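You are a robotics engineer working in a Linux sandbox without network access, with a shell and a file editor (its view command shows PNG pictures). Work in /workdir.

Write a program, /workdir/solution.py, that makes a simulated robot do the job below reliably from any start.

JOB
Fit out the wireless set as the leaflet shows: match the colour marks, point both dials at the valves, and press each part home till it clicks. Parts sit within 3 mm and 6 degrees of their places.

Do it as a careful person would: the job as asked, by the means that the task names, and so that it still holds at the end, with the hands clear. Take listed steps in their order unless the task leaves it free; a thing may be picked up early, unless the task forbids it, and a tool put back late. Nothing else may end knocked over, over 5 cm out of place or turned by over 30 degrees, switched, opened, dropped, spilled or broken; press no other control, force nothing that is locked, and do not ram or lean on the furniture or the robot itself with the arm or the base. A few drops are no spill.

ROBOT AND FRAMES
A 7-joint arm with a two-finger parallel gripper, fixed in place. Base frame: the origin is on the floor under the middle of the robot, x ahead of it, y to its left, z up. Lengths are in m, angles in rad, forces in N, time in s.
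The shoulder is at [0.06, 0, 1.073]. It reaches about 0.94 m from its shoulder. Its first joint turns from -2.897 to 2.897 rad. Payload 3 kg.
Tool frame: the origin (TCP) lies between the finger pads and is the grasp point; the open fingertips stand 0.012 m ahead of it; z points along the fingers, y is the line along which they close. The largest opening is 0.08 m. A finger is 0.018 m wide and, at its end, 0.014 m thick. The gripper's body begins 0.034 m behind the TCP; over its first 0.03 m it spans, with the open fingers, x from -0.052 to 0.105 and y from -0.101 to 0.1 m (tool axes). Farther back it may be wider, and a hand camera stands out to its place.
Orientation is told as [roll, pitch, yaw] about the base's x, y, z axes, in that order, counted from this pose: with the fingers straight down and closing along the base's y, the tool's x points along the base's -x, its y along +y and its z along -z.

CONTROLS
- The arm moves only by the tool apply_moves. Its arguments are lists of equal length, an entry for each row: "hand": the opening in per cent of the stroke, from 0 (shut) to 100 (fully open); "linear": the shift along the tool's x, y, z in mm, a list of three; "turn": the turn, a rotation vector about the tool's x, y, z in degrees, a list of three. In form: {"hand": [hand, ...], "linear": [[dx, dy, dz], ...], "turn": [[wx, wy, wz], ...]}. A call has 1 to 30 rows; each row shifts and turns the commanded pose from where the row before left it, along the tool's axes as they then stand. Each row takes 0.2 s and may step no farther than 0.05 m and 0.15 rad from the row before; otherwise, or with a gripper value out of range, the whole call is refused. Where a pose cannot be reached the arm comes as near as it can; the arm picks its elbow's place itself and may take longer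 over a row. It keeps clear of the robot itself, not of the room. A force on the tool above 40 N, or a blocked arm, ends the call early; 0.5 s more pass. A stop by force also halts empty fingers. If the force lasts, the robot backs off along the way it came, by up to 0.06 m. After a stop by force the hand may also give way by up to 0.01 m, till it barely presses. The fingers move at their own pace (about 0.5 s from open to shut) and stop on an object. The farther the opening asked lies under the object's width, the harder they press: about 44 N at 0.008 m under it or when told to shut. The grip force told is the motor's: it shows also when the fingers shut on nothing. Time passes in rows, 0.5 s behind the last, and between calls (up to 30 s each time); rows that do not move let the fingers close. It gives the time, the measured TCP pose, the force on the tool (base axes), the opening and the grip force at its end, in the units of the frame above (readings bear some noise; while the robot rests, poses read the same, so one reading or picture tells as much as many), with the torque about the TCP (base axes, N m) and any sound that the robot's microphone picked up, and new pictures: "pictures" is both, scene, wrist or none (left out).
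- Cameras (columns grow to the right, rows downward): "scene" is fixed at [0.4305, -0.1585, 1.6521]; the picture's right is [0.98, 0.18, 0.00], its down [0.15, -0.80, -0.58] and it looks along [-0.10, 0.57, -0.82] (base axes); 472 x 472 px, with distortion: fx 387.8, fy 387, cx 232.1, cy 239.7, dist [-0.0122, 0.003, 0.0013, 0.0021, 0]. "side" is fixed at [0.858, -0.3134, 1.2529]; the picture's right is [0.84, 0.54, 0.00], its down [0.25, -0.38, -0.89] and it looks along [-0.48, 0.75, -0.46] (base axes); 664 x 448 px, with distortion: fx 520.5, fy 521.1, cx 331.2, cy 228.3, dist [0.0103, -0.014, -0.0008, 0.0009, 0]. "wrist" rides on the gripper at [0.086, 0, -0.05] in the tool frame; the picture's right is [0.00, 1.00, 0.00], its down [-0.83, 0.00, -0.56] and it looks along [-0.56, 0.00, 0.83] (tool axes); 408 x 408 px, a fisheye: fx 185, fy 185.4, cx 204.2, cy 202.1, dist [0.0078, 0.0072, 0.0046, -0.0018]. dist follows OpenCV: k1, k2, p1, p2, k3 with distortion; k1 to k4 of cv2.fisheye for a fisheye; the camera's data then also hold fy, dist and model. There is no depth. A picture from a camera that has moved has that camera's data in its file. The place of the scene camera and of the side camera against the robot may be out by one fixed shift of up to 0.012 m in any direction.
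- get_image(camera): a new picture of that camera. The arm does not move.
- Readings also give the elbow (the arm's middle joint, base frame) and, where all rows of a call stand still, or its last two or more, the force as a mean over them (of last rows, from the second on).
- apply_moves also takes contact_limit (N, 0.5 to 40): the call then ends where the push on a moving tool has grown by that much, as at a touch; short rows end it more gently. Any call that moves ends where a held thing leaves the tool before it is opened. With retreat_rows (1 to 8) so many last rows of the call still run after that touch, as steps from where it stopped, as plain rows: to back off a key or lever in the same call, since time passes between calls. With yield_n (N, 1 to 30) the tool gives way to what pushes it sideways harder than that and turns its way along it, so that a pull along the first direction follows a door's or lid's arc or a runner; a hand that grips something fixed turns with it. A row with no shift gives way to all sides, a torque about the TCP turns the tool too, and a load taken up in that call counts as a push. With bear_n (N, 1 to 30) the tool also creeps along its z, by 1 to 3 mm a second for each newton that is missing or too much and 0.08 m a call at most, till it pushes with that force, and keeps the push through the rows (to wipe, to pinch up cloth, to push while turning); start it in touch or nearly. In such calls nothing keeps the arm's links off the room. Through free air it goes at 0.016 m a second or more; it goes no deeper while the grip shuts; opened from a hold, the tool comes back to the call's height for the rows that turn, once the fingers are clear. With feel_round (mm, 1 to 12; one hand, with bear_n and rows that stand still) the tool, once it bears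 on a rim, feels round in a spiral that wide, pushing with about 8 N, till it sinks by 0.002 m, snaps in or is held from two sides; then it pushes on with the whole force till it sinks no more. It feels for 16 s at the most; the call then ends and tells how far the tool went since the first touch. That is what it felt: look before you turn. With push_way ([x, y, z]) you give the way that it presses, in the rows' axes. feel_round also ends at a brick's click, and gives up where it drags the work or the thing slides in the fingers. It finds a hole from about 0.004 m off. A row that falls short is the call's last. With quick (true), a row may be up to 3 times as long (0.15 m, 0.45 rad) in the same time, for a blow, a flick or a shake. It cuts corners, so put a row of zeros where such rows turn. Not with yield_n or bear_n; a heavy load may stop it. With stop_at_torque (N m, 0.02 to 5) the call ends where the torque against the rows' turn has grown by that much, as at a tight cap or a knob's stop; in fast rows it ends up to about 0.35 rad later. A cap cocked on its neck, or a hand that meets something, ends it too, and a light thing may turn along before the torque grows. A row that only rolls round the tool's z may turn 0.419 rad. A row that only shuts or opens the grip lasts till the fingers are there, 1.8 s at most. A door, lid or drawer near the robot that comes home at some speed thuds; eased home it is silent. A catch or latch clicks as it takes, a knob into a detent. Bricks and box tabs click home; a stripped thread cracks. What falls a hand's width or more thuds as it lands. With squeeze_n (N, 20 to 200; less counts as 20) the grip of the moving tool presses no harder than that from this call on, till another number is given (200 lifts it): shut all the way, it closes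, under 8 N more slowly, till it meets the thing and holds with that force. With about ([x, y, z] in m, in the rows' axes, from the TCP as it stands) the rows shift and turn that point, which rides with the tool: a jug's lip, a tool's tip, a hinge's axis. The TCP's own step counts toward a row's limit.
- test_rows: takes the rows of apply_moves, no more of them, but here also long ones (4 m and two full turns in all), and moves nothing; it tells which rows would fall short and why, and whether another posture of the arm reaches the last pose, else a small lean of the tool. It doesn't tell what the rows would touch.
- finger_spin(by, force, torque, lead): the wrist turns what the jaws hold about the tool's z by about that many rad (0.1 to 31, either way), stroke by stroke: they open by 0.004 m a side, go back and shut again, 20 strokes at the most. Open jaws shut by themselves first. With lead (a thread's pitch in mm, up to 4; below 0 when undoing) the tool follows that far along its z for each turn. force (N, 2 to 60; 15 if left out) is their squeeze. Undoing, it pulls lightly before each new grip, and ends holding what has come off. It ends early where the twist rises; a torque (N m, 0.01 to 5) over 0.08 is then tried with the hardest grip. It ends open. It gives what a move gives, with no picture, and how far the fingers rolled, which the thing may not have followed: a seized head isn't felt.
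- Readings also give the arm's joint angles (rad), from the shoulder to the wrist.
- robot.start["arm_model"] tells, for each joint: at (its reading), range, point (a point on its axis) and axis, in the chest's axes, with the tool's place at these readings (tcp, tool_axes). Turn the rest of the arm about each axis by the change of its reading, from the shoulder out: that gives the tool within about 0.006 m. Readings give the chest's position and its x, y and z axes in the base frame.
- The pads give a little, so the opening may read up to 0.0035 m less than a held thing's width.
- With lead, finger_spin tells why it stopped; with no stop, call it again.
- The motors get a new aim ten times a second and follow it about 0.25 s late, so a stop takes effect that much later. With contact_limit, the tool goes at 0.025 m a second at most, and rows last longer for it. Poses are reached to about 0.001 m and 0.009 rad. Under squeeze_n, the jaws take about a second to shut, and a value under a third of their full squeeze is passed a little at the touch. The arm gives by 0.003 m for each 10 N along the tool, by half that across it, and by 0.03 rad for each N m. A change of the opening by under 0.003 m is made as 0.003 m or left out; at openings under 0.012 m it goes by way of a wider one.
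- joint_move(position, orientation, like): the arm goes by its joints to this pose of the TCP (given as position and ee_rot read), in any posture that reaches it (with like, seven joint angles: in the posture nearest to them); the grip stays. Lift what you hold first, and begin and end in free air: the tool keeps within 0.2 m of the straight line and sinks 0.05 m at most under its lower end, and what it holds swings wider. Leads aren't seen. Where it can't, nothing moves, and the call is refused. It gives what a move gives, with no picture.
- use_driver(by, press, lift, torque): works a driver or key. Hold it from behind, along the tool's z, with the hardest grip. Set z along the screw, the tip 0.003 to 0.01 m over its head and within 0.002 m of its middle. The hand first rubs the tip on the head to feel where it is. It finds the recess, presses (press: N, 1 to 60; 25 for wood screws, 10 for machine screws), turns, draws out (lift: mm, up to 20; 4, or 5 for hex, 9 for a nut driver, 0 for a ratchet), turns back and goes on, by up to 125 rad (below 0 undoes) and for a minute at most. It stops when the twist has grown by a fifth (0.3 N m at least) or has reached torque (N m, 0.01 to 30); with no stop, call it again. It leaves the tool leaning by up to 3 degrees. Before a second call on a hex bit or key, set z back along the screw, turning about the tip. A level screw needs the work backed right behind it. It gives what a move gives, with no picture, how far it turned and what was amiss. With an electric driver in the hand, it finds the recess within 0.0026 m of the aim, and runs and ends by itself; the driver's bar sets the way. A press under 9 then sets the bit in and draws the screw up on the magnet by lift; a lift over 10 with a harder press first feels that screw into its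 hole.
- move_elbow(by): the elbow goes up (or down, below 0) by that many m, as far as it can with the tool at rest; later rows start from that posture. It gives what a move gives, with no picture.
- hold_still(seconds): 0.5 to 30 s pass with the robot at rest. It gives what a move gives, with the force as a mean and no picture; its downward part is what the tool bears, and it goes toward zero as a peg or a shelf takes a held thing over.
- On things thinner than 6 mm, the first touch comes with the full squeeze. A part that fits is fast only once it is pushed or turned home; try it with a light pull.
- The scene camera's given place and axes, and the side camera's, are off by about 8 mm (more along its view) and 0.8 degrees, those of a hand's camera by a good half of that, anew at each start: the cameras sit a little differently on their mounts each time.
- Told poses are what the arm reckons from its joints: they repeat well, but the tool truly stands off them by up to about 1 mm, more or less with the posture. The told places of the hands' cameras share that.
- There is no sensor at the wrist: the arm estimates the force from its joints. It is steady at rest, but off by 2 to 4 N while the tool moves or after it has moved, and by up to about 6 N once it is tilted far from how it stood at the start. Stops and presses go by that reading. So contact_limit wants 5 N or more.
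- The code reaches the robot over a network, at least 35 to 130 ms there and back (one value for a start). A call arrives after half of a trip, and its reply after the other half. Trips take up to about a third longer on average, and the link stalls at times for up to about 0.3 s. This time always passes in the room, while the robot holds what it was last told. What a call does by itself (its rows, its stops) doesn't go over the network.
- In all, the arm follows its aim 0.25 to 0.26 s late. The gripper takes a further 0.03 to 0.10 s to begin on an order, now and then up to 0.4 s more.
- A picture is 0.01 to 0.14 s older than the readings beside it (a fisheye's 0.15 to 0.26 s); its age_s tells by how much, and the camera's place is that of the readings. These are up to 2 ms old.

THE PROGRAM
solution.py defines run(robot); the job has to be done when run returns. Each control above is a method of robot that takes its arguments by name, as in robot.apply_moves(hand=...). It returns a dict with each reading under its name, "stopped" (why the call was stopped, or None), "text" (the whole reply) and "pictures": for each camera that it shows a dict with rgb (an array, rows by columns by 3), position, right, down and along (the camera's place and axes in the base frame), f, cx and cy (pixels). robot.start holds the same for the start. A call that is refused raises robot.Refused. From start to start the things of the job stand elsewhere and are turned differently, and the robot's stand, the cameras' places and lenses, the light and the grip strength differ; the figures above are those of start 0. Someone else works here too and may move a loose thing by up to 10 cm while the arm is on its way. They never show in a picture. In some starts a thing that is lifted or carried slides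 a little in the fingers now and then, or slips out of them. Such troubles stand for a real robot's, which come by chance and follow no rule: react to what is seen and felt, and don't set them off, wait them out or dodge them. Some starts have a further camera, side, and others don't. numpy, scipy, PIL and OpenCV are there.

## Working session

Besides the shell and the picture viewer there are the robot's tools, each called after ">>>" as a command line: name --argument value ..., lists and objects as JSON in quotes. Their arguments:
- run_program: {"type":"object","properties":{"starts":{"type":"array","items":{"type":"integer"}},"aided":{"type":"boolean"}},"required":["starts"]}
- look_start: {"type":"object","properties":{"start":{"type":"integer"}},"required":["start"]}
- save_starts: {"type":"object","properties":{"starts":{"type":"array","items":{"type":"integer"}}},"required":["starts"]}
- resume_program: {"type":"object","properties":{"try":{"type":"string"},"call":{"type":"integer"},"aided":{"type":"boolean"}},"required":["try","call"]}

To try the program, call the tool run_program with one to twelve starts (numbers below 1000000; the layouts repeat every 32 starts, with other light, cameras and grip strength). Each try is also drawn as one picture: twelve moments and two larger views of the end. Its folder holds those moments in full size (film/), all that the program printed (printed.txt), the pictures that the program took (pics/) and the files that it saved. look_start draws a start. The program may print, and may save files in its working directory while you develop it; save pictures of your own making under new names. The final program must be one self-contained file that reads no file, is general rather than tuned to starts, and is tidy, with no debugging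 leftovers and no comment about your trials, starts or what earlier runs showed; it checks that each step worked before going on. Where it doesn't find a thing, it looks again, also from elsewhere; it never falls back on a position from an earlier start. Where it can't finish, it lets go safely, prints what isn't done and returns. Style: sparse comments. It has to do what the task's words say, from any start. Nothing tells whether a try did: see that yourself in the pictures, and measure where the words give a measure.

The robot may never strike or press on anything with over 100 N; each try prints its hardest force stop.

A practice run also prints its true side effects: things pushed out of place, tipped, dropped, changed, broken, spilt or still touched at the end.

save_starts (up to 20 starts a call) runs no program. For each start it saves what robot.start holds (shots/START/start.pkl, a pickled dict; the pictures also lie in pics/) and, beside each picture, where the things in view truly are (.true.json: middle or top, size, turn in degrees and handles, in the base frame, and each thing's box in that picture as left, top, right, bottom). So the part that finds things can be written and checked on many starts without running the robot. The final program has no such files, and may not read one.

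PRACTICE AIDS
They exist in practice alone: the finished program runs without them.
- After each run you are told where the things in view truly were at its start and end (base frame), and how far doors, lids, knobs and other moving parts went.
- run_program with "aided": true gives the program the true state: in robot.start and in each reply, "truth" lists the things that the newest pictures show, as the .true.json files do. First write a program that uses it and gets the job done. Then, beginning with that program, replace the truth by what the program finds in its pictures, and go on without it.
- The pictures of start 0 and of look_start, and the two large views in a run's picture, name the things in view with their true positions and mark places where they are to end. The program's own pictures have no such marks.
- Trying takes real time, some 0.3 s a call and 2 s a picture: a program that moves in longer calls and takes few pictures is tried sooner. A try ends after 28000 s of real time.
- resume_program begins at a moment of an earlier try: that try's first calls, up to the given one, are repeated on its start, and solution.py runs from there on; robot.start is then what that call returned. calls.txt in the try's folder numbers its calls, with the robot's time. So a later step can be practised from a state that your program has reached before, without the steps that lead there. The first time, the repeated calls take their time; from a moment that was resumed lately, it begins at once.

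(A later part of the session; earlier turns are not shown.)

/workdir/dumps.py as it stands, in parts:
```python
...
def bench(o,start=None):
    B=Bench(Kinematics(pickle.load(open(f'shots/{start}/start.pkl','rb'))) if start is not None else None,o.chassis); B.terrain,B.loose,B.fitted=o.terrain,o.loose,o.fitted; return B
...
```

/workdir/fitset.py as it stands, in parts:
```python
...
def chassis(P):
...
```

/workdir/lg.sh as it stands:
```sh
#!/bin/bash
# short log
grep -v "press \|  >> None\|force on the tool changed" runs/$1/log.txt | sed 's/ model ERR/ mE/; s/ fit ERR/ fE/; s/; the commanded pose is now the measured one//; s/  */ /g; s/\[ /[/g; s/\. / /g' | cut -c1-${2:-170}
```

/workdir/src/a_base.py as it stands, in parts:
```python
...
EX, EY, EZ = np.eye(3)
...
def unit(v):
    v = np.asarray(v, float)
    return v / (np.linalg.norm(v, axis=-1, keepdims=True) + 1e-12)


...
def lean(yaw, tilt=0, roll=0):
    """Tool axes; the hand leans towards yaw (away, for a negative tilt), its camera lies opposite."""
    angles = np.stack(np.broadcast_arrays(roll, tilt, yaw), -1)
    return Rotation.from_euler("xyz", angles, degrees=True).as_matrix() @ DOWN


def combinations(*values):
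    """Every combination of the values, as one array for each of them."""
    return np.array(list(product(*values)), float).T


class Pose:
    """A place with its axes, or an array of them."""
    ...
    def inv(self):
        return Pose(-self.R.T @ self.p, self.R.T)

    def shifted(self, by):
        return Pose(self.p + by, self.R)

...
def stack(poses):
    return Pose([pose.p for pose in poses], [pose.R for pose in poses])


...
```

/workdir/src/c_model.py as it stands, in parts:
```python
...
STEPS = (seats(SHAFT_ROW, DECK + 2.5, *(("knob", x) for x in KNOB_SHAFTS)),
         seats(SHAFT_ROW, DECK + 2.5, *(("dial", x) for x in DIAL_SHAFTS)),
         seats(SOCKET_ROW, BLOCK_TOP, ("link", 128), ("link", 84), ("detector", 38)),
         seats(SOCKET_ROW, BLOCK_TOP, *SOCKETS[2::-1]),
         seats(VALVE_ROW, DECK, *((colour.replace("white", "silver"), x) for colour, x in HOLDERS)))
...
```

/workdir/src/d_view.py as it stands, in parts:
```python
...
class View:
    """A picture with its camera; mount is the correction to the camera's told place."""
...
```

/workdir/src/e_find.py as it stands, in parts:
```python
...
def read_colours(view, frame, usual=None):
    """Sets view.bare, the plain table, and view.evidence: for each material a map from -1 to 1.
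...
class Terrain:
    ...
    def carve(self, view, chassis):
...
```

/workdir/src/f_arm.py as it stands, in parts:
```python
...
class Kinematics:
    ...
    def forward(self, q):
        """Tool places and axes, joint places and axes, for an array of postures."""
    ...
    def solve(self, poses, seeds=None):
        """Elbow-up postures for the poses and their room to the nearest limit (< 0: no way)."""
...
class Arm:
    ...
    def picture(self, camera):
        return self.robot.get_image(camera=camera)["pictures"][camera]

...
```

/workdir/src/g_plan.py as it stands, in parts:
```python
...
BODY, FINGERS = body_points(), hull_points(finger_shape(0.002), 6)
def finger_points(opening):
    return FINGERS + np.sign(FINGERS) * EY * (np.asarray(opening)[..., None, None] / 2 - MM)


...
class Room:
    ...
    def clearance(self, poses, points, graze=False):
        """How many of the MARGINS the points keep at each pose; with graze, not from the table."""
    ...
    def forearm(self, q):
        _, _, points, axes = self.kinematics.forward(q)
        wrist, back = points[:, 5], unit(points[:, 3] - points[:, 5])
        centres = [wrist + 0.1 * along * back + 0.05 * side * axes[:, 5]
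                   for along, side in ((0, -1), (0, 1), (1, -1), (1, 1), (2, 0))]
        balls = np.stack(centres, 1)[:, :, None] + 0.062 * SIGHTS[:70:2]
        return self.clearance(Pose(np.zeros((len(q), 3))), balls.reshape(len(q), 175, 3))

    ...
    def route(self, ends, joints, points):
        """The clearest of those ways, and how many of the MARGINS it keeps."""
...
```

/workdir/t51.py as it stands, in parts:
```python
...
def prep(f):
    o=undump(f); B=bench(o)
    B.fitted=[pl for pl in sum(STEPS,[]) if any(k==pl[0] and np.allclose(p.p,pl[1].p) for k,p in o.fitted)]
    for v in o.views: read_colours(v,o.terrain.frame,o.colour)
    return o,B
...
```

>>> run_program --starts '[53,56,57,58,59,60,61,62,63,64,65,66]' --aided true

```text
start 53: the program ran to its end; ended at 853 s after 564 calls; force stops 0; side effects: none; picture: runs/028_start53/film.png
truly, at the start (base frame, m): silver valve middle [0.496, 0.434, 0.758], turned -100.0 degrees; blue valve middle [0.699, 0.306, 0.791], turned -94.0 degrees; silver valve middle [0.704, 0.372, 0.791], turned -94.0 degrees; orange valve middle [0.709, 0.438, 0.791], turned -94.0 degrees; silver valve middle [0.409, 0.327, 0.758], turned 137.0 degrees; red coil middle [0.423, -0.028, 0.748], turned -73.0 degrees; yellow coil middle [0.466, -0.226, 0.748], turned 116.0 degrees; green coil middle [0.551, -0.056, 0.748], turned -146.0 degrees; crystal detector middle [0.489, -0.013, 0.748], turned 86.0 degrees; white link plug middle [0.838, -0.201, 0.748], turned 164.0 degrees; white link plug middle [0.392, -0.205, 0.748], turned -91.0 degrees; tuning dial middle [0.546, 0.25, 0.752], turned -104.0 degrees; tuning dial middle [0.535, 0.063, 0.752], turned -121.0 degrees; small cream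 knob middle [0.747, -0.188, 0.75], turned -52.0 degrees; small cream knob middle [0.496, 0.141, 0.75], turned -21.0 degrees; small cream knob middle [0.645, -0.321, 0.75], turned -47.0 degrees
truly, at the end (base frame, m): silver valve middle [0.78, 0.08, 0.824], turned -166.0 degrees; blue valve middle [0.777, 0.144, 0.824], turned -38.0 degrees; silver valve middle [0.78, 0.204, 0.824], turned 173.0 degrees; orange valve middle [0.78, 0.018, 0.824], turned -110.0 degrees; silver valve middle [0.78, -0.043, 0.824], turned -135.0 degrees; red coil middle [0.714, 0.202, 0.815], turned -90.0 degrees; yellow coil middle [0.714, 0.148, 0.817], turned -90.0 degrees; green coil middle [0.714, 0.094, 0.819], turned -91.0 degrees; crystal detector middle [0.714, 0.042, 0.803], turned 90.0 degrees; white link plug middle [0.714, -0.048, 0.8], turned -90.0 degrees; white link plug middle [0.714, -0.004, 0.8], turned -90.0 degrees; tuning dial middle [0.642, 0.198, 0.794], turned -90.0 degrees; tuning dial middle [0.642, -0.038, 0.794], turned -90.0 degrees; small cream knob middle [0.642, 0.13, 0.793], turned 141.0 degrees; small cream knob middle [0.642, 0.08, 0.793], turned 19.0 degrees; small cream knob middle [0.642, 0.03, 0.793], turned -60.0 degrees
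While fitting the dial: a part slipped out of the hand
All parts clicked home.

start 56: the program ran to its end; ended at 1551 s after 986 calls; force stops 0; side effects: none; picture: runs/028_start56/film.png
truly, at the start (base frame, m): silver valve middle [0.116, 0.584, 0.758], turned -3.0 degrees; blue valve middle [0.368, 0.585, 0.791], turned -45.0 degrees; silver valve middle [0.321, 0.632, 0.791], turned -45.0 degrees; orange valve middle [0.402, 0.806, 0.758], turned 151.0 degrees; silver valve middle [0.151, 0.524, 0.758], turned 156.0 degrees; red coil middle [0.486, 0.131, 0.748], turned -152.0 degrees; yellow coil middle [0.799, 0.14, 0.748], turned -161.0 degrees; green coil middle [0.681, 0.087, 0.748], turned 68.0 degrees; crystal detector middle [0.868, 0.313, 0.748], turned -144.0 degrees; white link plug middle [0.641, 0.281, 0.751], turned -45.0 degrees; white link plug middle [0.795, 0.363, 0.748], turned -178.0 degrees; tuning dial middle [0.257, 0.401, 0.752], turned 105.0 degrees; tuning dial middle [0.36, 0.424, 0.752], turned 164.0 degrees; small cream knob middle [0.465, 0.316, 0.75], turned 124.0 degrees; small cream knob middle [0.566, 0.165, 0.75], turned -29.0 degrees; small cream knob middle [0.53, 0.326, 0.75], turned -121.0 degrees
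truly, at the end (base frame, m): silver valve middle [0.637, 0.539, 0.824], turned -102.0 degrees; blue valve middle [0.593, 0.583, 0.824], turned -178.0 degrees; silver valve middle [0.549, 0.625, 0.824], turned -163.0 degrees; orange valve middle [0.68, 0.495, 0.824], turned -65.0 degrees; silver valve middle [0.724, 0.451, 0.824], turned -119.0 degrees; red coil middle [0.504, 0.577, 0.815], turned 134.0 degrees; yellow coil middle [0.542, 0.539, 0.817], turned 135.0 degrees; green coil middle [0.58, 0.501, 0.819], turned -45.0 degrees; crystal detector middle [0.617, 0.464, 0.803], turned 135.0 degrees; white link plug middle [0.68, 0.4, 0.8], turned -45.0 degrees; white link plug middle [0.649, 0.431, 0.8], turned -45.0 degrees; tuning dial middle [0.456, 0.523, 0.794], turned -45.0 degrees; tuning dial middle [0.622, 0.356, 0.794], turned -47.0 degrees; small cream knob middle [0.539, 0.44, 0.793], turned 74.0 degrees; small cream knob middle [0.574, 0.404, 0.793], turned -64.0 degrees; small cream knob middle [0.504, 0.475, 0.793], turned -63.0 degrees
While fitting the link: a part slipped out of the hand
While fitting the green coil: the held thing left the tool; the commanded pose is now the measured one
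All parts clicked home.

start 57: the program ran to its end; ended at 1192 s after 812 calls; force stops 0; side effects: none; picture: runs/028_start57/film.png
truly, at the start (base frame, m): silver valve middle [0.304, 0.536, 0.791], turned -48.0 degrees; blue valve middle [0.423, 0.51, 0.791], turned -48.0 degrees; silver valve middle [0.46, 0.564, 0.758], turned -119.0 degrees; orange valve middle [0.436, 0.704, 0.758], turned 74.0 degrees; silver valve middle [0.347, 0.486, 0.791], turned -48.0 degrees; red coil middle [0.596, 0.134, 0.748], turned 30.0 degrees; yellow coil middle [0.665, 0.08, 0.748], turned 42.0 degrees; green coil middle [0.931, 0.17, 0.748], turned 73.0 degrees; crystal detector middle [0.527, 0.196, 0.748], turned 104.0 degrees; white link plug middle [0.556, 0.299, 0.748], turned -85.0 degrees; white link plug middle [0.864, 0.332, 0.748], turned 131.0 degrees; tuning dial middle [0.409, 0.387, 0.752], turned -47.0 degrees; tuning dial middle [0.475, 0.264, 0.752], turned 163.0 degrees; small cream knob middle [0.617, 0.209, 0.75], turned -147.0 degrees; small cream knob middle [0.346, 0.263, 0.75], turned 110.0 degrees; small cream knob middle [0.728, -0.059, 0.75], turned -145.0 degrees
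truly, at the end (base frame, m): silver valve middle [0.796, 0.379, 0.824], turned -156.0 degrees; blue valve middle [0.664, 0.511, 0.824], turned 80.0 degrees; silver valve middle [0.62, 0.555, 0.824], turned -174.0 degrees; orange valve middle [0.751, 0.423, 0.824], turned -45.0 degrees; silver valve middle [0.708, 0.467, 0.824], turned -23.0 degrees; red coil middle [0.574, 0.506, 0.815], turned 134.0 degrees; yellow coil middle [0.612, 0.468, 0.817], turned -46.0 degrees; green coil middle [0.651, 0.43, 0.819], turned 135.0 degrees; crystal detector middle [0.687, 0.393, 0.803], turned 135.0 degrees; white link plug middle [0.751, 0.329, 0.8], turned 135.0 degrees; white link plug middle [0.72, 0.36, 0.8], turned 135.0 degrees; tuning dial middle [0.693, 0.286, 0.794], turned -46.0 degrees; tuning dial middle [0.526, 0.452, 0.794], turned -45.0 degrees; small cream knob middle [0.61, 0.369, 0.793], turned 154.0 degrees; small cream knob middle [0.645, 0.334, 0.793], turned 62.0 degrees; small cream knob middle [0.574, 0.404, 0.793], turned -116.0 degrees
While fitting the yellow coil: it did not go into its socket
All parts clicked home.

start 58: the program ran to its end; ended at 895 s after 589 calls; force stops 0; side effects: none; picture: runs/028_start58/film.png
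truly, at the start (base frame, m): silver valve middle [0.168, 0.58, 0.758], turned -35.0 degrees; blue valve middle [0.361, 0.716, 0.791], turned -54.0 degrees; silver valve middle [0.322, 0.77, 0.791], turned -54.0 degrees; orange valve middle [0.284, 0.823, 0.791], turned -54.0 degrees; silver valve middle [0.283, 0.701, 0.791], turned -54.0 degrees; red coil middle [0.804, 0.461, 0.748], turned -74.0 degrees; yellow coil middle [0.711, 0.121, 0.748], turned 98.0 degrees; green coil middle [0.466, 0.316, 0.748], turned 115.0 degrees; crystal detector middle [0.351, 0.472, 0.748], turned 20.0 degrees; white link plug middle [0.536, 0.166, 0.748], turned 133.0 degrees; white link plug middle [0.51, 0.246, 0.748], turned -30.0 degrees; tuning dial middle [0.341, 0.574, 0.752], turned -45.0 degrees; tuning dial middle [0.396, 0.516, 0.752], turned -40.0 degrees; small cream knob middle [0.544, 0.355, 0.75], turned 54.0 degrees; small cream knob middle [0.251, 0.595, 0.75], turned -126.0 degrees; small cream knob middle [0.731, 0.403, 0.75], turned 159.0 degrees
truly, at the end (base frame, m): silver valve middle [0.689, 0.556, 0.824], turned -88.0 degrees; blue valve middle [0.557, 0.687, 0.824], turned -97.0 degrees; silver valve middle [0.601, 0.643, 0.824], turned -93.0 degrees; orange valve middle [0.645, 0.6, 0.824], turned -69.0 degrees; silver valve middle [0.513, 0.731, 0.824], turned -12.0 degrees; red coil middle [0.468, 0.683, 0.815], turned -45.0 degrees; yellow coil middle [0.506, 0.645, 0.817], turned -45.0 degrees; green coil middle [0.545, 0.607, 0.819], turned -45.0 degrees; crystal detector middle [0.581, 0.57, 0.803], turned -44.0 degrees; white link plug middle [0.614, 0.537, 0.8], turned -45.0 degrees; white link plug middle [0.645, 0.506, 0.8],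 turned -45.0 degrees; tuning dial middle [0.42, 0.629, 0.794], turned -45.0 degrees; tuning dial middle [0.587, 0.462, 0.794], turned -44.0 degrees; small cream knob middle [0.539, 0.51, 0.793], turned -60.0 degrees; small cream knob middle [0.468, 0.581, 0.793], turned -149.0 degrees; small cream knob middle [0.504, 0.546, 0.793], turned -66.0 degrees
All parts clicked home.

start 59: the program ran to its end; ended at 1022 s after 677 calls; force stops 0; side effects: none; picture: runs/028_start59/film.png
truly, at the start (base frame, m): silver valve middle [0.155, 0.722, 0.758], turned 148.0 degrees; blue valve middle [0.332, 0.621, 0.791], turned -45.0 degrees; silver valve middle [0.439, 0.772, 0.758], turned 44.0 degrees; orange valve middle [0.311, 0.811, 0.758], turned 94.0 degrees; silver valve middle [0.134, 0.538, 0.758], turned -80.0 degrees; red coil middle [0.742, 0.4, 0.748], turned -115.0 degrees; yellow coil middle [0.754, 0.176, 0.748], turned 40.0 degrees; green coil middle [0.641, 0.084, 0.748], turned -18.0 degrees; crystal detector middle [0.79, 0.244, 0.748], turned -48.0 degrees; white link plug middle [0.498, 0.16, 0.748], turned 163.0 degrees; white link plug middle [0.453, 0.358, 0.748], turned 165.0 degrees; tuning dial middle [0.273, 0.374, 0.752], turned -127.0 degrees; tuning dial middle [0.368, 0.447, 0.752], turned -43.0 degrees; small cream knob middle [0.338, 0.532, 0.75], turned 102.0 degrees; small cream knob middle [0.495, 0.293, 0.75], turned 71.0 degrees; small cream knob middle [0.579, 0.121, 0.75], turned 5.0 degrees
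truly, at the end (base frame, m): silver valve middle [0.601, 0.573, 0.824], turned 129.0 degrees; blue valve middle [0.558, 0.617, 0.824], turned 112.0 degrees; silver valve middle [0.514, 0.66, 0.824], turned -173.0 degrees; orange valve middle [0.645, 0.529, 0.824], turned -85.0 degrees; silver valve middle [0.689, 0.485, 0.824], turned -123.0 degrees; red coil middle [0.468, 0.612, 0.815], turned -45.0 degrees; yellow coil middle [0.506, 0.574, 0.817], turned -45.0 degrees; green coil middle [0.545, 0.536, 0.819], turned -45.0 degrees; crystal detector middle [0.581, 0.499, 0.803], turned -45.0 degrees; white link plug middle [0.614, 0.467, 0.8], turned -45.0 degrees; white link plug middle [0.645, 0.435, 0.8], turned -45.0 degrees; tuning dial middle [0.587, 0.392, 0.794], turned -45.0 degrees; tuning dial middle [0.42, 0.558, 0.794], turned -45.0 degrees; small cream knob middle [0.539, 0.44, 0.793], turned 18.0 degrees; small cream knob middle [0.504, 0.475, 0.793], turned 82.0 degrees; small cream knob middle [0.468, 0.51, 0.793], turned 50.0 degrees
All parts clicked home.

start 60: the program ran to its end; ended at 1035 s after 672 calls; force stops 0; side effects: none; picture: runs/028_start60/film.png
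truly, at the start (base frame, m): silver valve middle [0.146, 0.552, 0.758], turned -70.0 degrees; blue valve middle [0.312, 0.835, 0.758], turned -145.0 degrees; silver valve middle [0.257, 0.776, 0.791], turned -46.0 degrees; orange valve middle [0.211, 0.823, 0.791], turned -46.0 degrees; silver valve middle [0.228, 0.702, 0.791], turned -46.0 degrees; red coil middle [0.733, 0.546, 0.748], turned -139.0 degrees; yellow coil middle [0.514, 0.18, 0.748], turned -125.0 degrees; green coil middle [0.558, 0.27, 0.748], turned 170.0 degrees; crystal detector middle [0.724, 0.276, 0.748], turned 163.0 degrees; white link plug middle [0.639, 0.195, 0.748], turned 51.0 degrees; white link plug middle [0.781, 0.349, 0.748], turned -122.0 degrees; tuning dial middle [0.3, 0.624, 0.752], turned -45.0 degrees; tuning dial middle [0.29, 0.445, 0.752], turned -52.0 degrees; small cream knob middle [0.491, 0.392, 0.75], turned -57.0 degrees; small cream knob middle [0.369, 0.509, 0.75], turned 84.0 degrees; small cream knob middle [0.456, 0.457, 0.75], turned 103.0 degrees
truly, at the end (base frame, m): silver valve middle [0.654, 0.591, 0.824], turned -90.0 degrees; blue valve middle [0.522, 0.723, 0.824], turned -81.0 degrees; silver valve middle [0.566, 0.679, 0.824], turned -98.0 degrees; orange valve middle [0.61, 0.635, 0.824], turned -74.0 degrees; silver valve middle [0.478, 0.766, 0.824], turned -16.0 degrees; red coil middle [0.433, 0.718, 0.815], turned -45.0 degrees; yellow coil middle [0.471, 0.68, 0.817], turned -45.0 degrees; green coil middle [0.509, 0.642, 0.819], turned -46.0 degrees; crystal detector middle [0.546, 0.605, 0.803], turned -46.0 degrees; white link plug middle [0.61, 0.541, 0.8], turned -43.0 degrees; white link plug middle [0.579, 0.572, 0.8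], turned -45.0 degrees; tuning dial middle [0.552, 0.498, 0.794], turned -45.0 degrees; tuning dial middle [0.385, 0.664, 0.794], turned -45.0 degrees; small cream knob middle [0.504, 0.546, 0.793], turned -171.0 degrees; small cream knob middle [0.433, 0.616, 0.793], turned -3.0 degrees; small cream knob middle [0.468, 0.581, 0.793], turned 30.0 degrees
All parts clicked home.

start 61: the program ran to its end; ended at 1259 s after 762 calls; force stops 1, the hardest at 40 N; side effects: none; picture: runs/028_start61/film.png
truly, at the start (base frame, m): silver valve middle [0.518, 0.352, 0.791], turned -82.0 degrees; blue valve middle [0.603, 0.265, 0.791], turned -82.0 degrees; silver valve middle [0.594, 0.33, 0.791], turned -82.0 degrees; orange valve middle [0.837, 0.317, 0.758], turned -71.0 degrees; silver valve middle [0.449, 0.296, 0.758], turned 141.0 degrees; red coil middle [0.612, -0.373, 0.748], turned -17.0 degrees; yellow coil middle [0.376, -0.252, 0.748], turned -137.0 degrees; green coil middle [0.749, -0.233, 0.748], turned 64.0 degrees; crystal detector middle [0.424, -0.1, 0.748], turned 89.0 degrees; white link plug middle [0.47, -0.244, 0.748], turned 22.0 degrees; white link plug middle [0.434, -0.382, 0.748], turned -100.0 degrees; tuning dial middle [0.547, 0.102, 0.752], turned -76.0 degrees; tuning dial middle [0.466, 0.122, 0.752], turned -82.0 degrees; small cream knob middle [0.539, 0.003, 0.75], turned 7.0 degrees; small cream knob middle [0.536, -0.055, 0.75], turned -37.0 degrees; small cream knob middle [0.74, -0.351, 0.75], turned -12.0 degrees
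truly, at the end (base frame, m): silver valve middle [0.78, -0.093, 0.824], turned 80.0 degrees; blue valve middle [0.781, 0.091, 0.824], turned 30.0 degrees; silver valve middle [0.781, 0.029, 0.824], turned -24.0 degrees; orange valve middle [0.78, -0.032, 0.824], turned -151.0 degrees; silver valve middle [0.781, 0.154, 0.824], turned 124.0 degrees; red coil middle [0.714, 0.152, 0.815], turned -90.0 degrees; yellow coil middle [0.714, 0.098, 0.817], turned 90.0 degrees; green coil middle [0.714, 0.044, 0.819], turned 90.0 degrees; crystal detector middle [0.714, -0.008, 0.803], turned -90.0 degrees; white link plug middle [0.714, -0.098, 0.8], turned -90.0 degrees; white link plug middle [0.714, -0.054, 0.8], turned -90.0 degrees; tuning dial middle [0.642, -0.088, 0.794], turned -90.0 degrees; tuning dial middle [0.642, 0.148, 0.794], turned -90.0 degrees; small cream knob middle [0.642, -0.02, 0.793], turned -34.0 degrees; small cream knob middle [0.642, 0.03, 0.793], turned 49.0 degrees; small cream knob middle [0.642, 0.08, 0.793], turned -124.0 degrees
While fitting the red coil: a part slipped out of the hand
While fitting the orange valve: the force on the tool passed its limit at 40 N (the readings are from after the stop); the commanded pose is now the measured one
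While fitting the orange valve: a part slipped out of the hand
All parts clicked home.

start 62: the program ran to its end; ended at 1331 s after 821 calls; force stops 0; side effects: none; picture: runs/028_start62/film.png
truly, at the start (base frame, m): silver valve middle [0.124, 0.627, 0.758], turned -95.0 degrees; blue valve middle [0.391, 0.732, 0.758], turned 24.0 degrees; silver valve middle [0.286, 0.738, 0.791], turned -45.0 degrees; orange valve middle [0.156, 0.795, 0.758], turned 123.0 degrees; silver valve middle [0.235, 0.61, 0.758], turned -126.0 degrees; red coil middle [0.482, 0.458, 0.748], turned 137.0 degrees; yellow coil middle [0.528, 0.414, 0.748], turned -88.0 degrees; green coil middle [0.722, 0.202, 0.748], turned -174.0 degrees; crystal detector middle [0.436, 0.234, 0.748], turned -50.0 degrees; white link plug middle [0.827, 0.405, 0.748], turned -93.0 degrees; white link plug middle [0.478, 0.363, 0.748], turned -68.0 degrees; tuning dial middle [0.299, 0.518, 0.752], turned 57.0 degrees; tuning dial middle [0.338, 0.383, 0.752], turned -66.0 degrees; small cream knob middle [0.372, 0.285, 0.75], turned -18.0 degrees; small cream knob middle [0.362, 0.477, 0.75], turned 1.0 degrees; small cream knob middle [0.413, 0.497, 0.75], turned -119.0 degrees
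truly, at the end (base frame, m): silver valve middle [0.601, 0.643, 0.824], turned -125.0 degrees; blue valve middle [0.557, 0.687, 0.824], turned 9.0 degrees; silver valve middle [0.513, 0.731, 0.824], turned -137.0 degrees; orange valve middle [0.645, 0.6, 0.824], turned -8.0 degrees; silver valve middle [0.689, 0.556, 0.824], turned -117.0 degrees; red coil middle [0.468, 0.683, 0.815], turned -45.0 degrees; yellow coil middle [0.506, 0.645, 0.817], turned -45.0 degrees; green coil middle [0.544, 0.607, 0.819], turned -46.0 degrees; crystal detector middle [0.581, 0.57, 0.803], turned -46.0 degrees; white link plug middle [0.645, 0.506, 0.8], turned -45.0 degrees; white link plug middle [0.614, 0.537, 0.8], turned -45.0 degrees; tuning dial middle [0.42, 0.629, 0.794], turned -46.0 degrees; tuning dial middle [0.587, 0.462, 0.794], turned -45.0 degrees; small cream knob middle [0.539, 0.511, 0.793], turned -15.0 degrees; small cream knob middle [0.503, 0.546, 0.793], turned -28.0 degrees; small cream knob middle [0.468, 0.581, 0.793], turned 120.0 degrees
All parts clicked home.

start 63: the program ran to its end; ended at 845 s after 585 calls; force stops 0; side effects: none; picture: runs/028_start63/film.png
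truly, at the start (base frame, m): silver valve middle [0.468, 0.501, 0.791], turned -92.0 degrees; blue valve middle [0.536, 0.4, 0.791], turned -92.0 degrees; silver valve middle [0.73, 0.458, 0.758], turned 94.0 degrees; orange valve middle [0.684, 0.546, 0.758], turned 133.0 degrees; silver valve middle [0.465, 0.436, 0.791], turned -92.0 degrees; red coil middle [0.701, -0.08, 0.748], turned -9.0 degrees; yellow coil middle [0.827, -0.083, 0.748], turned -108.0 degrees; green coil middle [0.452, 0.105, 0.748], turned -137.0 degrees; crystal detector middle [0.495, -0.27, 0.748], turned 172.0 degrees; white link plug middle [0.479, -0.17, 0.748], turned 142.0 degrees; white link plug middle [0.403, -0.038, 0.748], turned -117.0 degrees; tuning dial middle [0.62, 0.406, 0.752], turned -84.0 degrees; tuning dial middle [0.398, 0.286, 0.752], turned -102.0 degrees; small cream knob middle [0.545, 0.255, 0.75], turned 66.0 degrees; small cream knob middle [0.677, 0.371, 0.75], turned 2.0 degrees; small cream knob middle [0.53, 0.087, 0.75], turned -138.0 degrees
truly, at the end (base frame, m): silver valve middle [0.78, 0.304, 0.824], turned -156.0 degrees; blue valve middle [0.78, 0.242, 0.824], turned 105.0 degrees; silver valve middle [0.78, 0.056, 0.824], turned -90.0 degrees; orange valve middle [0.78, 0.118, 0.824], turned -154.0 degrees; silver valve middle [0.78, 0.18, 0.824], turned 71.0 degrees; red coil middle [0.714, 0.302, 0.815], turned -90.0 degrees; yellow coil middle [0.714, 0.248, 0.817], turned -90.0 degrees; green coil middle [0.714, 0.194, 0.819], turned -90.0 degrees; crystal detector middle [0.714, 0.142, 0.803], turned -90.0 degrees; white link plug middle [0.714, 0.052, 0.8], turned -90.0 degrees; white link plug middle [0.714, 0.096, 0.8],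 turned -90.0 degrees; tuning dial middle [0.642, 0.062, 0.794], turned -90.0 degrees; tuning dial middle [0.642, 0.298, 0.794], turned -91.0 degrees; small cream knob middle [0.642, 0.18, 0.793], turned 126.0 degrees; small cream knob middle [0.642, 0.13, 0.793], turned 68.0 degrees; small cream knob middle [0.642, 0.23, 0.793], turned -124.0 degrees
All parts clicked home.

start 64: the program ran to its end; ended at 837 s after 567 calls; force stops 0; side effects: none; picture: runs/028_start64/film.png
truly, at the start (base frame, m): silver valve middle [0.109, 0.516, 0.758], turned -40.0 degrees; blue valve middle [0.353, 0.777, 0.758], turned -171.0 degrees; silver valve middle [0.25, 0.703, 0.791], turned -45.0 degrees; orange valve middle [0.204, 0.75, 0.791], turned -45.0 degrees; silver valve middle [0.223, 0.629, 0.791], turned -45.0 degrees; red coil middle [0.56, 0.108, 0.748], turned 120.0 degrees; yellow coil middle [0.798, 0.297, 0.748], turned -116.0 degrees; green coil middle [0.725, 0.432, 0.748], turned -87.0 degrees; crystal detector middle [0.353, 0.333, 0.748], turned -77.0 degrees; white link plug middle [0.486, 0.26, 0.748], turned 0.0 degrees; white link plug middle [0.49, 0.355, 0.748], turned -164.0 degrees; tuning dial middle [0.261, 0.463, 0.752], turned -46.0 degrees; tuning dial middle [0.36, 0.452, 0.752], turned 112.0 degrees; small cream knob middle [0.143, 0.614, 0.75], turned -9.0 degrees; small cream knob middle [0.706, 0.169, 0.75], turned -145.0 degrees; small cream knob middle [0.749, 0.346, 0.75], turned -99.0 degrees
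truly, at the end (base frame, m): silver valve middle [0.653, 0.52, 0.824], turned -90.0 degrees; blue valve middle [0.522, 0.652, 0.824], turned -79.0 degrees; silver valve middle [0.566, 0.608, 0.824], turned -128.0 degrees; orange valve middle [0.61, 0.564, 0.824], turned -121.0 degrees; silver valve middle [0.478, 0.696, 0.824], turned 123.0 degrees; red coil middle [0.433, 0.648, 0.815], turned -45.0 degrees; yellow coil middle [0.471, 0.609, 0.817], turned -45.0 degrees; green coil middle [0.509, 0.571, 0.819], turned -45.0 degrees; crystal detector middle [0.546, 0.534, 0.803], turned -45.0 degrees; white link plug middle [0.578, 0.502, 0.8], turned -45.0 degrees; white link plug middle [0.609, 0.471, 0.8], turned -45.0 degrees; tuning dial middle [0.385, 0.594, 0.794], turned -45.0 degrees; tuning dial middle [0.551, 0.427, 0.794], turned -46.0 degrees; small cream knob middle [0.433, 0.546, 0.793], turned -43.0 degrees; small cream knob middle [0.503, 0.475, 0.793], turned -93.0 degrees; small cream knob middle [0.468, 0.51, 0.793], turned -82.0 degrees
All parts clicked home.

start 65: the program ran to its end; ended at 1293 s after 807 calls; force stops 0; side effects: none; picture: runs/028_start65/film.png
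truly, at the start (base frame, m): silver valve middle [0.096, 0.728, 0.758], turned 149.0 degrees; blue valve middle [0.297, 0.656, 0.791], turned -45.0 degrees; silver valve middle [0.25, 0.703, 0.791], turned -45.0 degrees; orange valve middle [0.283, 0.812, 0.758], turned -169.0 degrees; silver valve middle [0.152, 0.508, 0.758], turned 129.0 degrees; red coil middle [0.682, 0.168, 0.748], turned 27.0 degrees; yellow coil middle [0.409, 0.316, 0.748], turned -25.0 degrees; green coil middle [0.77, 0.287, 0.748], turned -134.0 degrees; crystal detector middle [0.475, 0.194, 0.748], turned -161.0 degrees; white link plug middle [0.781, 0.476, 0.748], turned 107.0 degrees; white link plug middle [0.512, 0.284, 0.748], turned 79.0 degrees; tuning dial middle [0.253, 0.393, 0.752], turned 124.0 degrees; tuning dial middle [0.391, 0.423, 0.752], turned -33.0 degrees; small cream knob middle [0.266, 0.541, 0.75], turned 72.0 degrees; small cream knob middle [0.693, 0.396, 0.75], turned -93.0 degrees; small cream knob middle [0.567, 0.184, 0.75], turned -100.0 degrees
truly, at the end (base frame, m): silver valve middle [0.478, 0.696, 0.824], turned 132.0 degrees; blue valve middle [0.523, 0.652, 0.824], turned 8.0 degrees; silver valve middle [0.653, 0.52, 0.824], turned -164.0 degrees; orange valve middle [0.61, 0.564, 0.824], turned -53.0 degrees; silver valve middle [0.566, 0.608, 0.824], turned -148.0 degrees; red coil middle [0.433, 0.648, 0.815], turned -45.0 degrees; yellow coil middle [0.471, 0.609, 0.817], turned -45.0 degrees; green coil middle [0.509, 0.571, 0.819], turned -45.0 degrees; crystal detector middle [0.546, 0.535, 0.803], turned -46.0 degrees; white link plug middle [0.61, 0.471, 0.8], turned -44.0 degrees; white link plug middle [0.578, 0.502, 0.8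], turned -45.0 degrees; tuning dial middle [0.552, 0.427, 0.794], turned -45.0 degrees; tuning dial middle [0.385, 0.594, 0.794], turned -45.0 degrees; small cream knob middle [0.468, 0.51, 0.793], turned 88.0 degrees; small cream knob middle [0.504, 0.475, 0.793], turned -94.0 degrees; small cream knob middle [0.433, 0.546, 0.793], turned -81.0 degrees
While fitting the green coil: the held thing left the tool; the commanded pose is now the measured one
While fitting the silver valve: a part slipped out of the hand
While clearing the hand: no clear way
While clearing the hand: no clear way
While clearing the hand: no clear way
While clearing the hand: no clear way
All parts clicked home.

start 66: the program ran to its end; ended at 1169 s after 731 calls; force stops 1, the hardest at 40 N; side effects: none; picture: runs/028_start66/film.png
truly, at the start (base frame, m): silver valve middle [0.553, 0.177, 0.758], turned 180.0 degrees; blue valve middle [0.831, 0.229, 0.758], turned 69.0 degrees; silver valve middle [0.744, 0.28, 0.791], turned -95.0 degrees; orange valve middle [0.749, 0.346, 0.791], turned -95.0 degrees; silver valve middle [0.656, 0.178, 0.765], turned -126.0 degrees; red coil middle [0.654, -0.164, 0.748], turned -149.0 degrees; yellow coil middle [0.832, -0.23, 0.748], turned -80.0 degrees; green coil middle [0.859, -0.32, 0.748], turned 77.0 degrees; crystal detector middle [0.488, -0.405, 0.748], turned -118.0 degrees; white link plug middle [0.786, -0.377, 0.748], turned -6.0 degrees; white link plug middle [0.598, -0.451, 0.748], turned -139.0 degrees; tuning dial middle [0.645, 0.031, 0.752], turned 73.0 degrees; tuning dial middle [0.517, -0.086, 0.752], turned 170.0 degrees; small cream knob middle [0.572, -0.018, 0.75], turned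 -153.0 degrees; small cream knob middle [0.51, -0.215, 0.75], turned 94.0 degrees; small cream knob middle [0.63, -0.052, 0.75], turned -173.0 degrees
truly, at the end (base frame, m): silver valve middle [0.88, -0.02, 0.824], turned 160.0 degrees; blue valve middle [0.88, 0.042, 0.824], turned -125.0 degrees; silver valve middle [0.88, -0.144, 0.824], turned 149.0 degrees; orange valve middle [0.88, -0.082, 0.824], turned -158.0 degrees; silver valve middle [0.88, 0.103, 0.824], turned 142.0 degrees; red coil middle [0.814, 0.102, 0.815], turned -90.0 degrees; yellow coil middle [0.814, 0.048, 0.817], turned -90.0 degrees; green coil middle [0.814, -0.006, 0.819], turned -90.0 degrees; crystal detector middle [0.814, -0.058, 0.803], turned -90.0 degrees; white link plug middle [0.814, -0.104, 0.8], turned -89.0 degrees; white link plug middle [0.814, -0.148, 0.8], turned 90.0 degrees; tuning dial middle [0.742, 0.098, 0.794], turned -90.0 degrees; tuning dial middle [0.742, -0.138, 0.794], turned -90.0 degrees; small cream knob middle [0.742, -0.07, 0.793], turned 161.0 degrees; small cream knob middle [0.742, -0.02, 0.793], turned 72.0 degrees; small cream knob middle [0.742, 0.03, 0.793], turned 4.0 degrees
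All parts clicked home.
```

```bash
cd /workdir && ./lg.sh 028_start65 200 | tail -32; echo; ./lg.sh 028_start61 200 | grep -n -B14 -A14 "TROUBLE.*force" 
```

```text
 673 2393 recheck blue 0.56 0.56 moved [-1.1 -0.7 0 ] 0.23 ERR [-0.7 1.7 0.6] tilt 0/0
 676 2398 gripped 38.2 40.0 [0 0.3 0 ] [-2.7 -0.5 3 ]
 681 2412 align blue 0.62 d [-0.3 -0.2 -0.6] [0 -0 0.] set 0.62 [-0.2 0.3 -0.1] mE [-0.8 0.8 -0.2] tilt 0/1 fE [-1.4 0.9 0.2] tilt 0/1
 686 2427 try 5.22 [0.8 -1 9.5]
 691 2445 PLAN stage silver [-420 -164 19.] -> [-78 -212.] c7.1 (az151 ln0 cam-0) (az150 ln0 cam+0)
 702 2470 inspect silver 0.72 0.79 moved [0.1 -0.5 -0 ] 0.62 ERR [-0.2 1.2 0.5] tilt 84/84
 702 2475 PLAN stage silver [-420 -164 19.] -> [-78 -212.] c6.6 (az151 ln0 cam-0) (az150 ln0 cam+0)
 706 2484 recheck silver 0.66 0.66 moved [-0.2 -0.7 -0 ] 0.09 ERR [-0.4 0.4 0.5] tilt 84/84
 709 2489 gripped 30.4 32.78 [-0.1 -0 0.1] [0.6 -0.7 0 ]
 710 2490 >> stopped in row 2: the held thing left the tool [] [-1.2 -1.6 -1.1] w 0.0
 710 2490 TROUBLE a part slipped out of the hand
 745 2538 relocate 0.74 [0.1 -0.2 0 ] [0 -0 -0.]
 745 2544 survey 10 sil(-415,-180)77
 745 2547 PLAN stage silver [-415 -180 19.] -> [-103 -215.] c4.8 (az151 ln0 cam-0) (az45 ln0 cam+0)
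 751 2572 recheck silver 0.65 0.65 moved [-0.3 -0.9 -0 ] 0.02 ERR [-0.4 0.9 0.5] tilt 84/84
 759 2588 inspect silver 0.76 0.81 moved [-0.1 -0.9 -0 ] 0.51 ERR [-0.3 1 0.5] tilt 84/84
 759 2592 PLAN stage silver [-414 -181 19.] -> [-103 -215.] c4.8 (az151 ln0 cam-0) (az45 ln0 cam+0)
 763 2601 recheck silver 0.66 0.66 moved [-0.2 -0.4 -0 ] 0.18 ERR [-0.6 0.5 0.5] tilt 84/84
 768 2609 gripped 27.3 29.41 [0.4 0.5 -0.9] [-0.9 0.6 2.2]
 774 2641 put [0.1 -0.5 0.7] [0.5 -1 1 ]
 776 2644 PLAN fit silver [-103 -215 19.] -> [-124 71.] c0.4 (az-135 ln44 cam+44) (az-120 ln40 cam-40)
 781 2654 recheck silver 0.75 0.75 moved [-0.4 -0.4 0 ] 0.13 ERR [-0.7 0.7 0.5] tilt 84/84
 784 2660 gripped 38.2 40.0 [0 0.3 -0.1] [-2.6 0 3.2]
 785 2663 travel 4
 789 2678 align silver 0.66 d [-1 -0.2 -0.8] [0.1 -0.3 -0.1] set 0.61 [0.2 -0.1 0.2] mE [-0.6 0.9 1.2] tilt 0/1 fE [-0.6 0.8 2.4] tilt 0/1
 793 2693 try 6.03 [-1.6 -2.1 9.7]
 801 2712 travel 1
 801 2713 travel 1
 801 2714 travel 1
 801 2715 travel 1
 807 2736 review kno 0.86 [-0.1 -0.3 0.2] kno 0.83 [-0.1 -0.4 0.3] kno 0.90 [-0.5 -0.2 0.4] dia 0.73 [-0.4 -0.3 -0.2] ptr -3 dia 0.62 [-0.5 -0.4 -0.1] ptr 6 det 0.74 [0.1 1.1 0.3] lin 0.95 [-0.2 0 -0 
 807 2736 DONE 16 troubles 2

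87- 427 1553 felt [-1.8 1.5 1.7] [-1.5 -4.8 4 ]
88- 434 1577 PLAN fit silver [-300 -115 65.] -> [124 71.] c0.0 (az62 ln0 cam+0) (az85 ln0 cam-0)
89- 434 1579 travel 5
90- 439 1592 travel 5
91- 442 1598 inspect silver 0.63 0.74 moved [0.3 0.2 -0 ] 0.06 ERR [1.1 -1.2 0.3] tilt 0/0
92- 442 1600 PLAN fit silver [-322 -192 65.] -> [124 71.] c0.0 (az60 ln0 cam+0) (az85 ln0 cam-0)
93- 450 1621 inspect silver 0.54 0.66 moved [0.4 -0.1 0 ] 0.09 ERR [0.9 -0.7 0.4] tilt 0/0
94- 450 1622 PLAN fit silver [-322 -191 65.] -> [124 71.] c0.0 (az-73 ln0 cam+0) (az85 ln0 cam-0)
95- 455 1642 recheck silver 0.63 0.63 moved [-0.6 -0.4 0 ] 0.21 ERR [0.2 -1.1 0.4] tilt 0/0
96- 460 1652 gripped 38.0 40.0 [0.5 -0.1 0.2] [-1 -0.1 0 ]
97- 465 1671 align silver 0.74 d [-0.6 -3.1 -1.2] [2.4 0.1 0 ] set 0.72 [0.3 0.4 0.2] mE [1.2 0.4 -1.8] tilt 0/5 fE [1.9 -0.8 -0.7] tilt 2/5
98- 470 1684 try 3.45 [-0.7 2 10.5]
99- 475 1763 PLAN stage orange [-287 113 19.] -> [-408 -312.] c5.7 (az-89 ln20 cam+20) (az-180 ln20 cam+20)
100- 486 1806 >> the force on the tool passed its limit at 40 N (the readings are from after the stop) [] [-1.6 0.6 -0.6] w 79.9
101: 486 1806 TROUBLE the force on the tool passed its limit at 40 N (the readings are from after the stop)
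102- 518 1850 relocate 0.81 [0 -0.1 0 ] [0 -0 0.]
103- 518 1900 survey 10 blu(-235,-106)55 ora(-286,113)50 sil(-276,-250)83 sil(-300,-115)55
104- 518 1923 PLAN stage orange [-286 113 19.] -> [-407 -308.] c6.7 (az-119 ln30 cam-30) (az135 ln30 cam-30)
105- 526 1966 inspect orange 0.76 0.85 moved [-0.2 0.4 -0 ] 0.41 ERR [-0.5 -1.3 0.3] tilt 84/84
106- 526 2012 PLAN stage orange [-287 113 19.] -> [-407 -308.] c5.7 (az-89 ln20 cam+20) (az165 ln20 cam+20)
107- 531 2034 recheck orange 0.87 0.87 moved [0.1 -0 -0 ] 0.23 ERR [-0.4 -1.3 0.3] tilt 84/84
108- 536 2039 gripped 38.9 39.5 [0.2 -0.2 -0.4] [-1.5 0.3 -0.3]
109- 538 2045 >> stopped in row 4: the held thing left the tool [] [-0.9 0.3 -0.3] w 0.0
110- 538 2045 TROUBLE a part slipped out of the hand
111- 573 2097 relocate 0.79 [0.3 -0 0 ] [0 -0 -0.]
112- 573 2134 survey 10 blu(-235,-106)53 ora(-287,77)56 sil(-276,-250)82 sil(-299,-115)59
113- 573 2154 PLAN stage orange [-287 77 19.] -> [-407 -308.] c5.4 (az-106 ln20 cam+20) (az150 ln20 cam+20)
114- 584 2213 inspect orange 0.8 0.89 moved [0.2 0.6 -0 ] 0.42 ERR [-0.5 -1.4 0.3] tilt 84/84
115- 584 2239 PLAN stage orange [-287 77 19.] -> [-407 -308.] c4.9 (az-90 ln20 cam+20) (az165 ln20 cam+20)
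```

View /workdir/runs/028_start65/film.png

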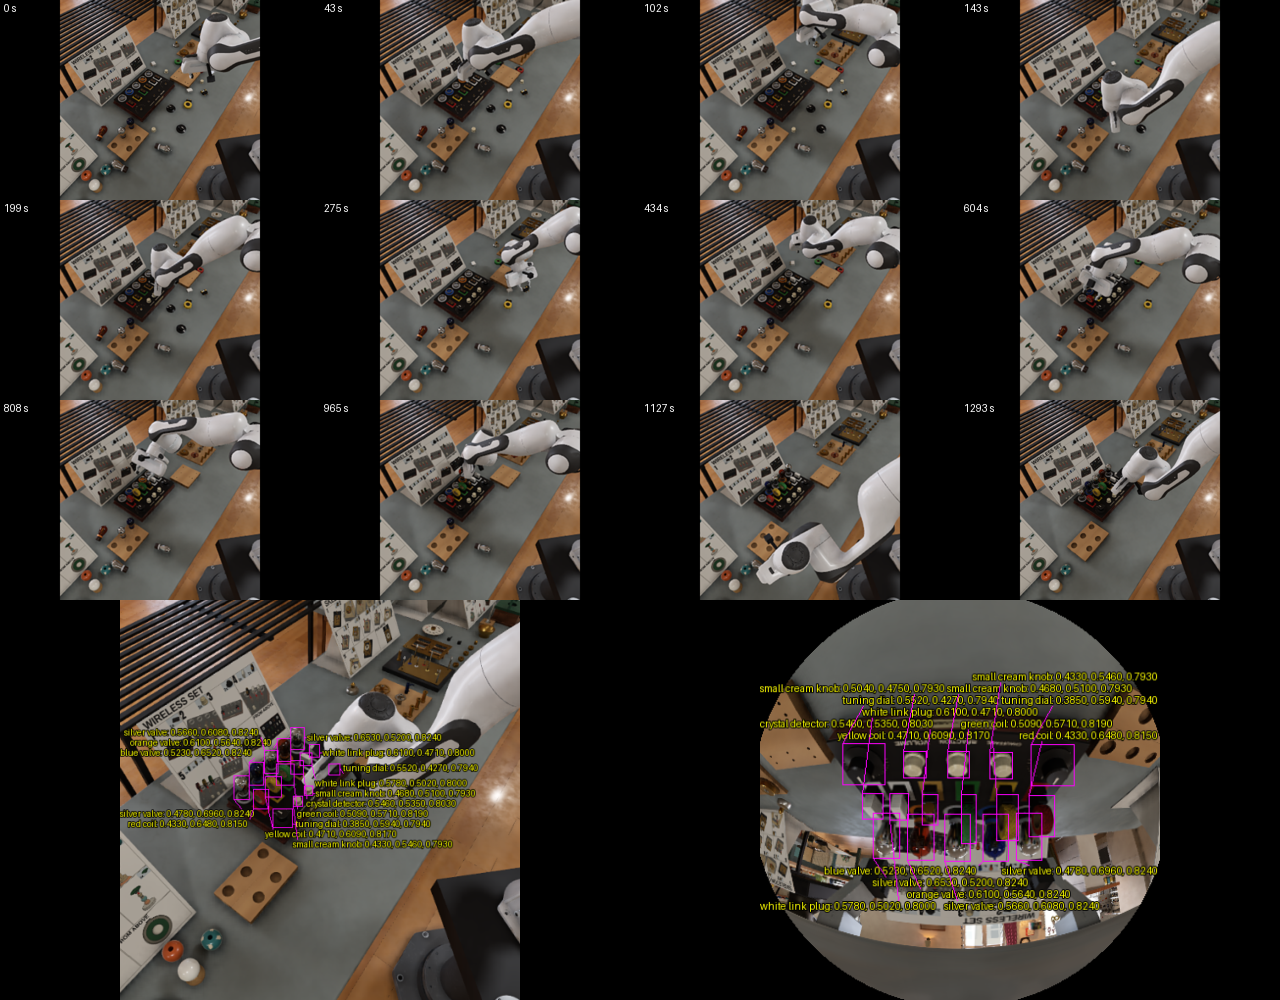

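```bash
cd /workdir && sed -n 474,490p runs/028_start61/calls.txt | cut -c1-420; echo; sed -n 794,803p runs/028_start65/calls.txt | cut -c1-300; ls runs/028_start61/film runs/028_start61/pics | head -40; ls runs/028_start61 | grep "d04\|d05"
```

```text
474 744.2 s apply_moves
475 745.5 s apply_moves
476 763.9 s apply_moves
477 765.6 s joint_move
478 768.4 s joint_move
479 771.8 s joint_move
480 773.0 s apply_moves
481 774.3 s apply_moves
482 774.4 s get_image
483 776.9 s apply_moves
484 778.0 s joint_move
485 783.0 s joint_move
486 784.3 s joint_move
487 788.8 s joint_move
488 789.9 s apply_moves
489 791.7 s joint_move
490 792.6 s apply_moves

794 1276.9 s apply_moves
795 1277.7 s apply_moves
796 1278.7 s apply_moves
797 1280.0 s apply_moves
798 1280.8 s apply_moves
799 1281.8 s apply_moves
800 1282.8 s apply_moves
801 1289.2 s joint_move
802 1290.0 s apply_moves
803 1290.1 s get_image
runs/028_start61/film:
00_0s.png
01_43s.png
02_102s.png
03_145s.png
04_199s.png
05_274s.png
06_422s.png
07_610s.png
08_805s.png
09_968s.png
10_1130s.png
11_1259s.png

runs/028_start61/pics:
000_scene.json
000_scene.png
000_side.json
000_side.png
000_wrist.json
000_wrist.png
004_wrist.json
004_wrist.png
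007_wrist.json
007_wrist.png
011_wrist.json
011_wrist.png
015_wrist.json
015_wrist.png
019_wrist.json
019_wrist.png
022_wrist.json
022_wrist.png
027_wrist.json
027_wrist.png
030_wrist.json
030_wrist.png
034_wrist.json
034_wrist.png
037_wrist.json
d0410_inspect.pkl
d0414_recheck.pkl
d0424_align.pkl
d0442_inspect.pkl
d0450_inspect.pkl
d0455_recheck.pkl
d0465_align.pkl
d0518_survey.pkl
d0526_inspect.pkl
d0531_recheck.pkl
d0573_survey.pkl
d0584_inspect.pkl
d0589_recheck.pkl
```

>>> save_starts --starts '[61,65,56,57,66]'

```text
shots/61: start.pkl, pics/000_scene.true.json, pics/000_wrist.true.json, pics/000_side.true.json
shots/65: start.pkl, pics/000_scene.true.json, pics/000_wrist.true.json, pics/000_side.true.json
shots/56: start.pkl, pics/000_scene.true.json, pics/000_wrist.true.json, pics/000_side.true.json
shots/57: start.pkl, pics/000_scene.true.json, pics/000_wrist.true.json, pics/000_side.true.json
shots/66: start.pkl, pics/000_scene.true.json, pics/000_wrist.true.json, pics/000_side.true.json
```

```bash
cd /workdir && ls runs/028_start61/pics | grep "^4[6-9]"; cat > t59.py <<'E'
from t51 import *
np.set_printoptions(precision=2,suppress=True,linewidth=170)
o,B=prep('runs/028_start61/d0465_align.pkl'); K=B.kinematics=bench(o,61).kinematics
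B.fitted.append([s for s in STEPS[4]][-1])
v0=o.views[0]; cam=v0.tool.inv()@v0.told
pic=picture('runs/028_start61/pics/482_wrist.png'); V=View(pic); tool=V.told@cam.inv(); V=View(pic,v0.mount,tool,.08)
read_colours(V,B.terrain.frame,o.colour); B.terrain.carve(V,B.chassis)
part=[p for p in B.loose if p.kind=='orange'][0]; place=part.middle
side, yaw, tilt = combinations(range(7), range(0, 360, 30), (-20, 0, 20, 35))
R, at = lean(yaw, tilt), side * np.pi / 3
sights = unit(np.c_[np.cos(at), np.sin(at), 0 * at] * 0.6 * (side[:, None] > 0) + EZ)
tools = Pose(place + 0.175 * sights - R @ Arm.CAMERA, R)
seen = -np.einsum("ni,nij->nj", sights, R)
room=B.room()
costs = room.costs(tools.shifted(-0.015 * EZ), 0.08, {0: 0})[0] + 0.7 * (side > 0)
costs[(seen @ Arm.SIGHT < 0.78) | (seen[:, 0] < -0.6)] = np.inf
i=np.argmin(np.linalg.norm(tools.p-tool.p,axis=1)); print(i,side[i],yaw[i],tilt[i],costs[i],tools.p[i]-tool.p)
costs += 10 * np.maximum(sights @ sights[i] - 0.8, 0) ** 0.5
i = (costs - (R * tool.R).sum((1, 2)) / 4).argmin(); print(i,side[i],yaw[i],tilt[i],costs[i]); goal=tools[i]
q0=K.solve(tool[None])[0][0]; points = np.vstack([BODY[::3], finger_points(.08)[::2]])
way,kept=room.route(stack([tool,goal]),q0,points); print(q0,kept); print(way); print(o.chassis.inv()(K.forward(way)[0])*1000)
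for a,b in zip(way,way[1:]):
    w=np.linspace(a,b,9); T=Pose(*K.forward(w)[:2]); print(room.clearance(T,points),room.forearm(w)); print((o.chassis.inv()(T.p)*1000).round().T)
print(K.forward(way)[2][-1])
cv2.imwrite('v/a.png',cv2.resize(pic['rgb'][...,::-1],None,fx=2,fy=2))
E
python3 t59.py
```

```text
469_wrist.json
469_wrist.png
485_wrist.json
485_wrist.png
488_wrist.json
488_wrist.png
493_wrist.json
493_wrist.png
496_wrist.json
496_wrist.pngTraceback (most recent call last):
  File "/workdir/t59.py", line 6, in <module>
    pic=picture('runs/028_start61/pics/482_wrist.png'); V=View(pic); tool=V.told@cam.inv(); V=View(pic,v0.mount,tool,.08)
  File "/workdir/dev.py", line 10, in picture
    d=json.load(open(f.replace('.png','.json'))); d['rgb']=cv2.imread(f)[...,::-1].copy(); return d
                ~~~~^^^^^^^^^^^^^^^^^^^^^^^^^^^
FileNotFoundError: [Errno 2] No such file or directory: 'runs/028_start61/pics/482_wrist.json'
```

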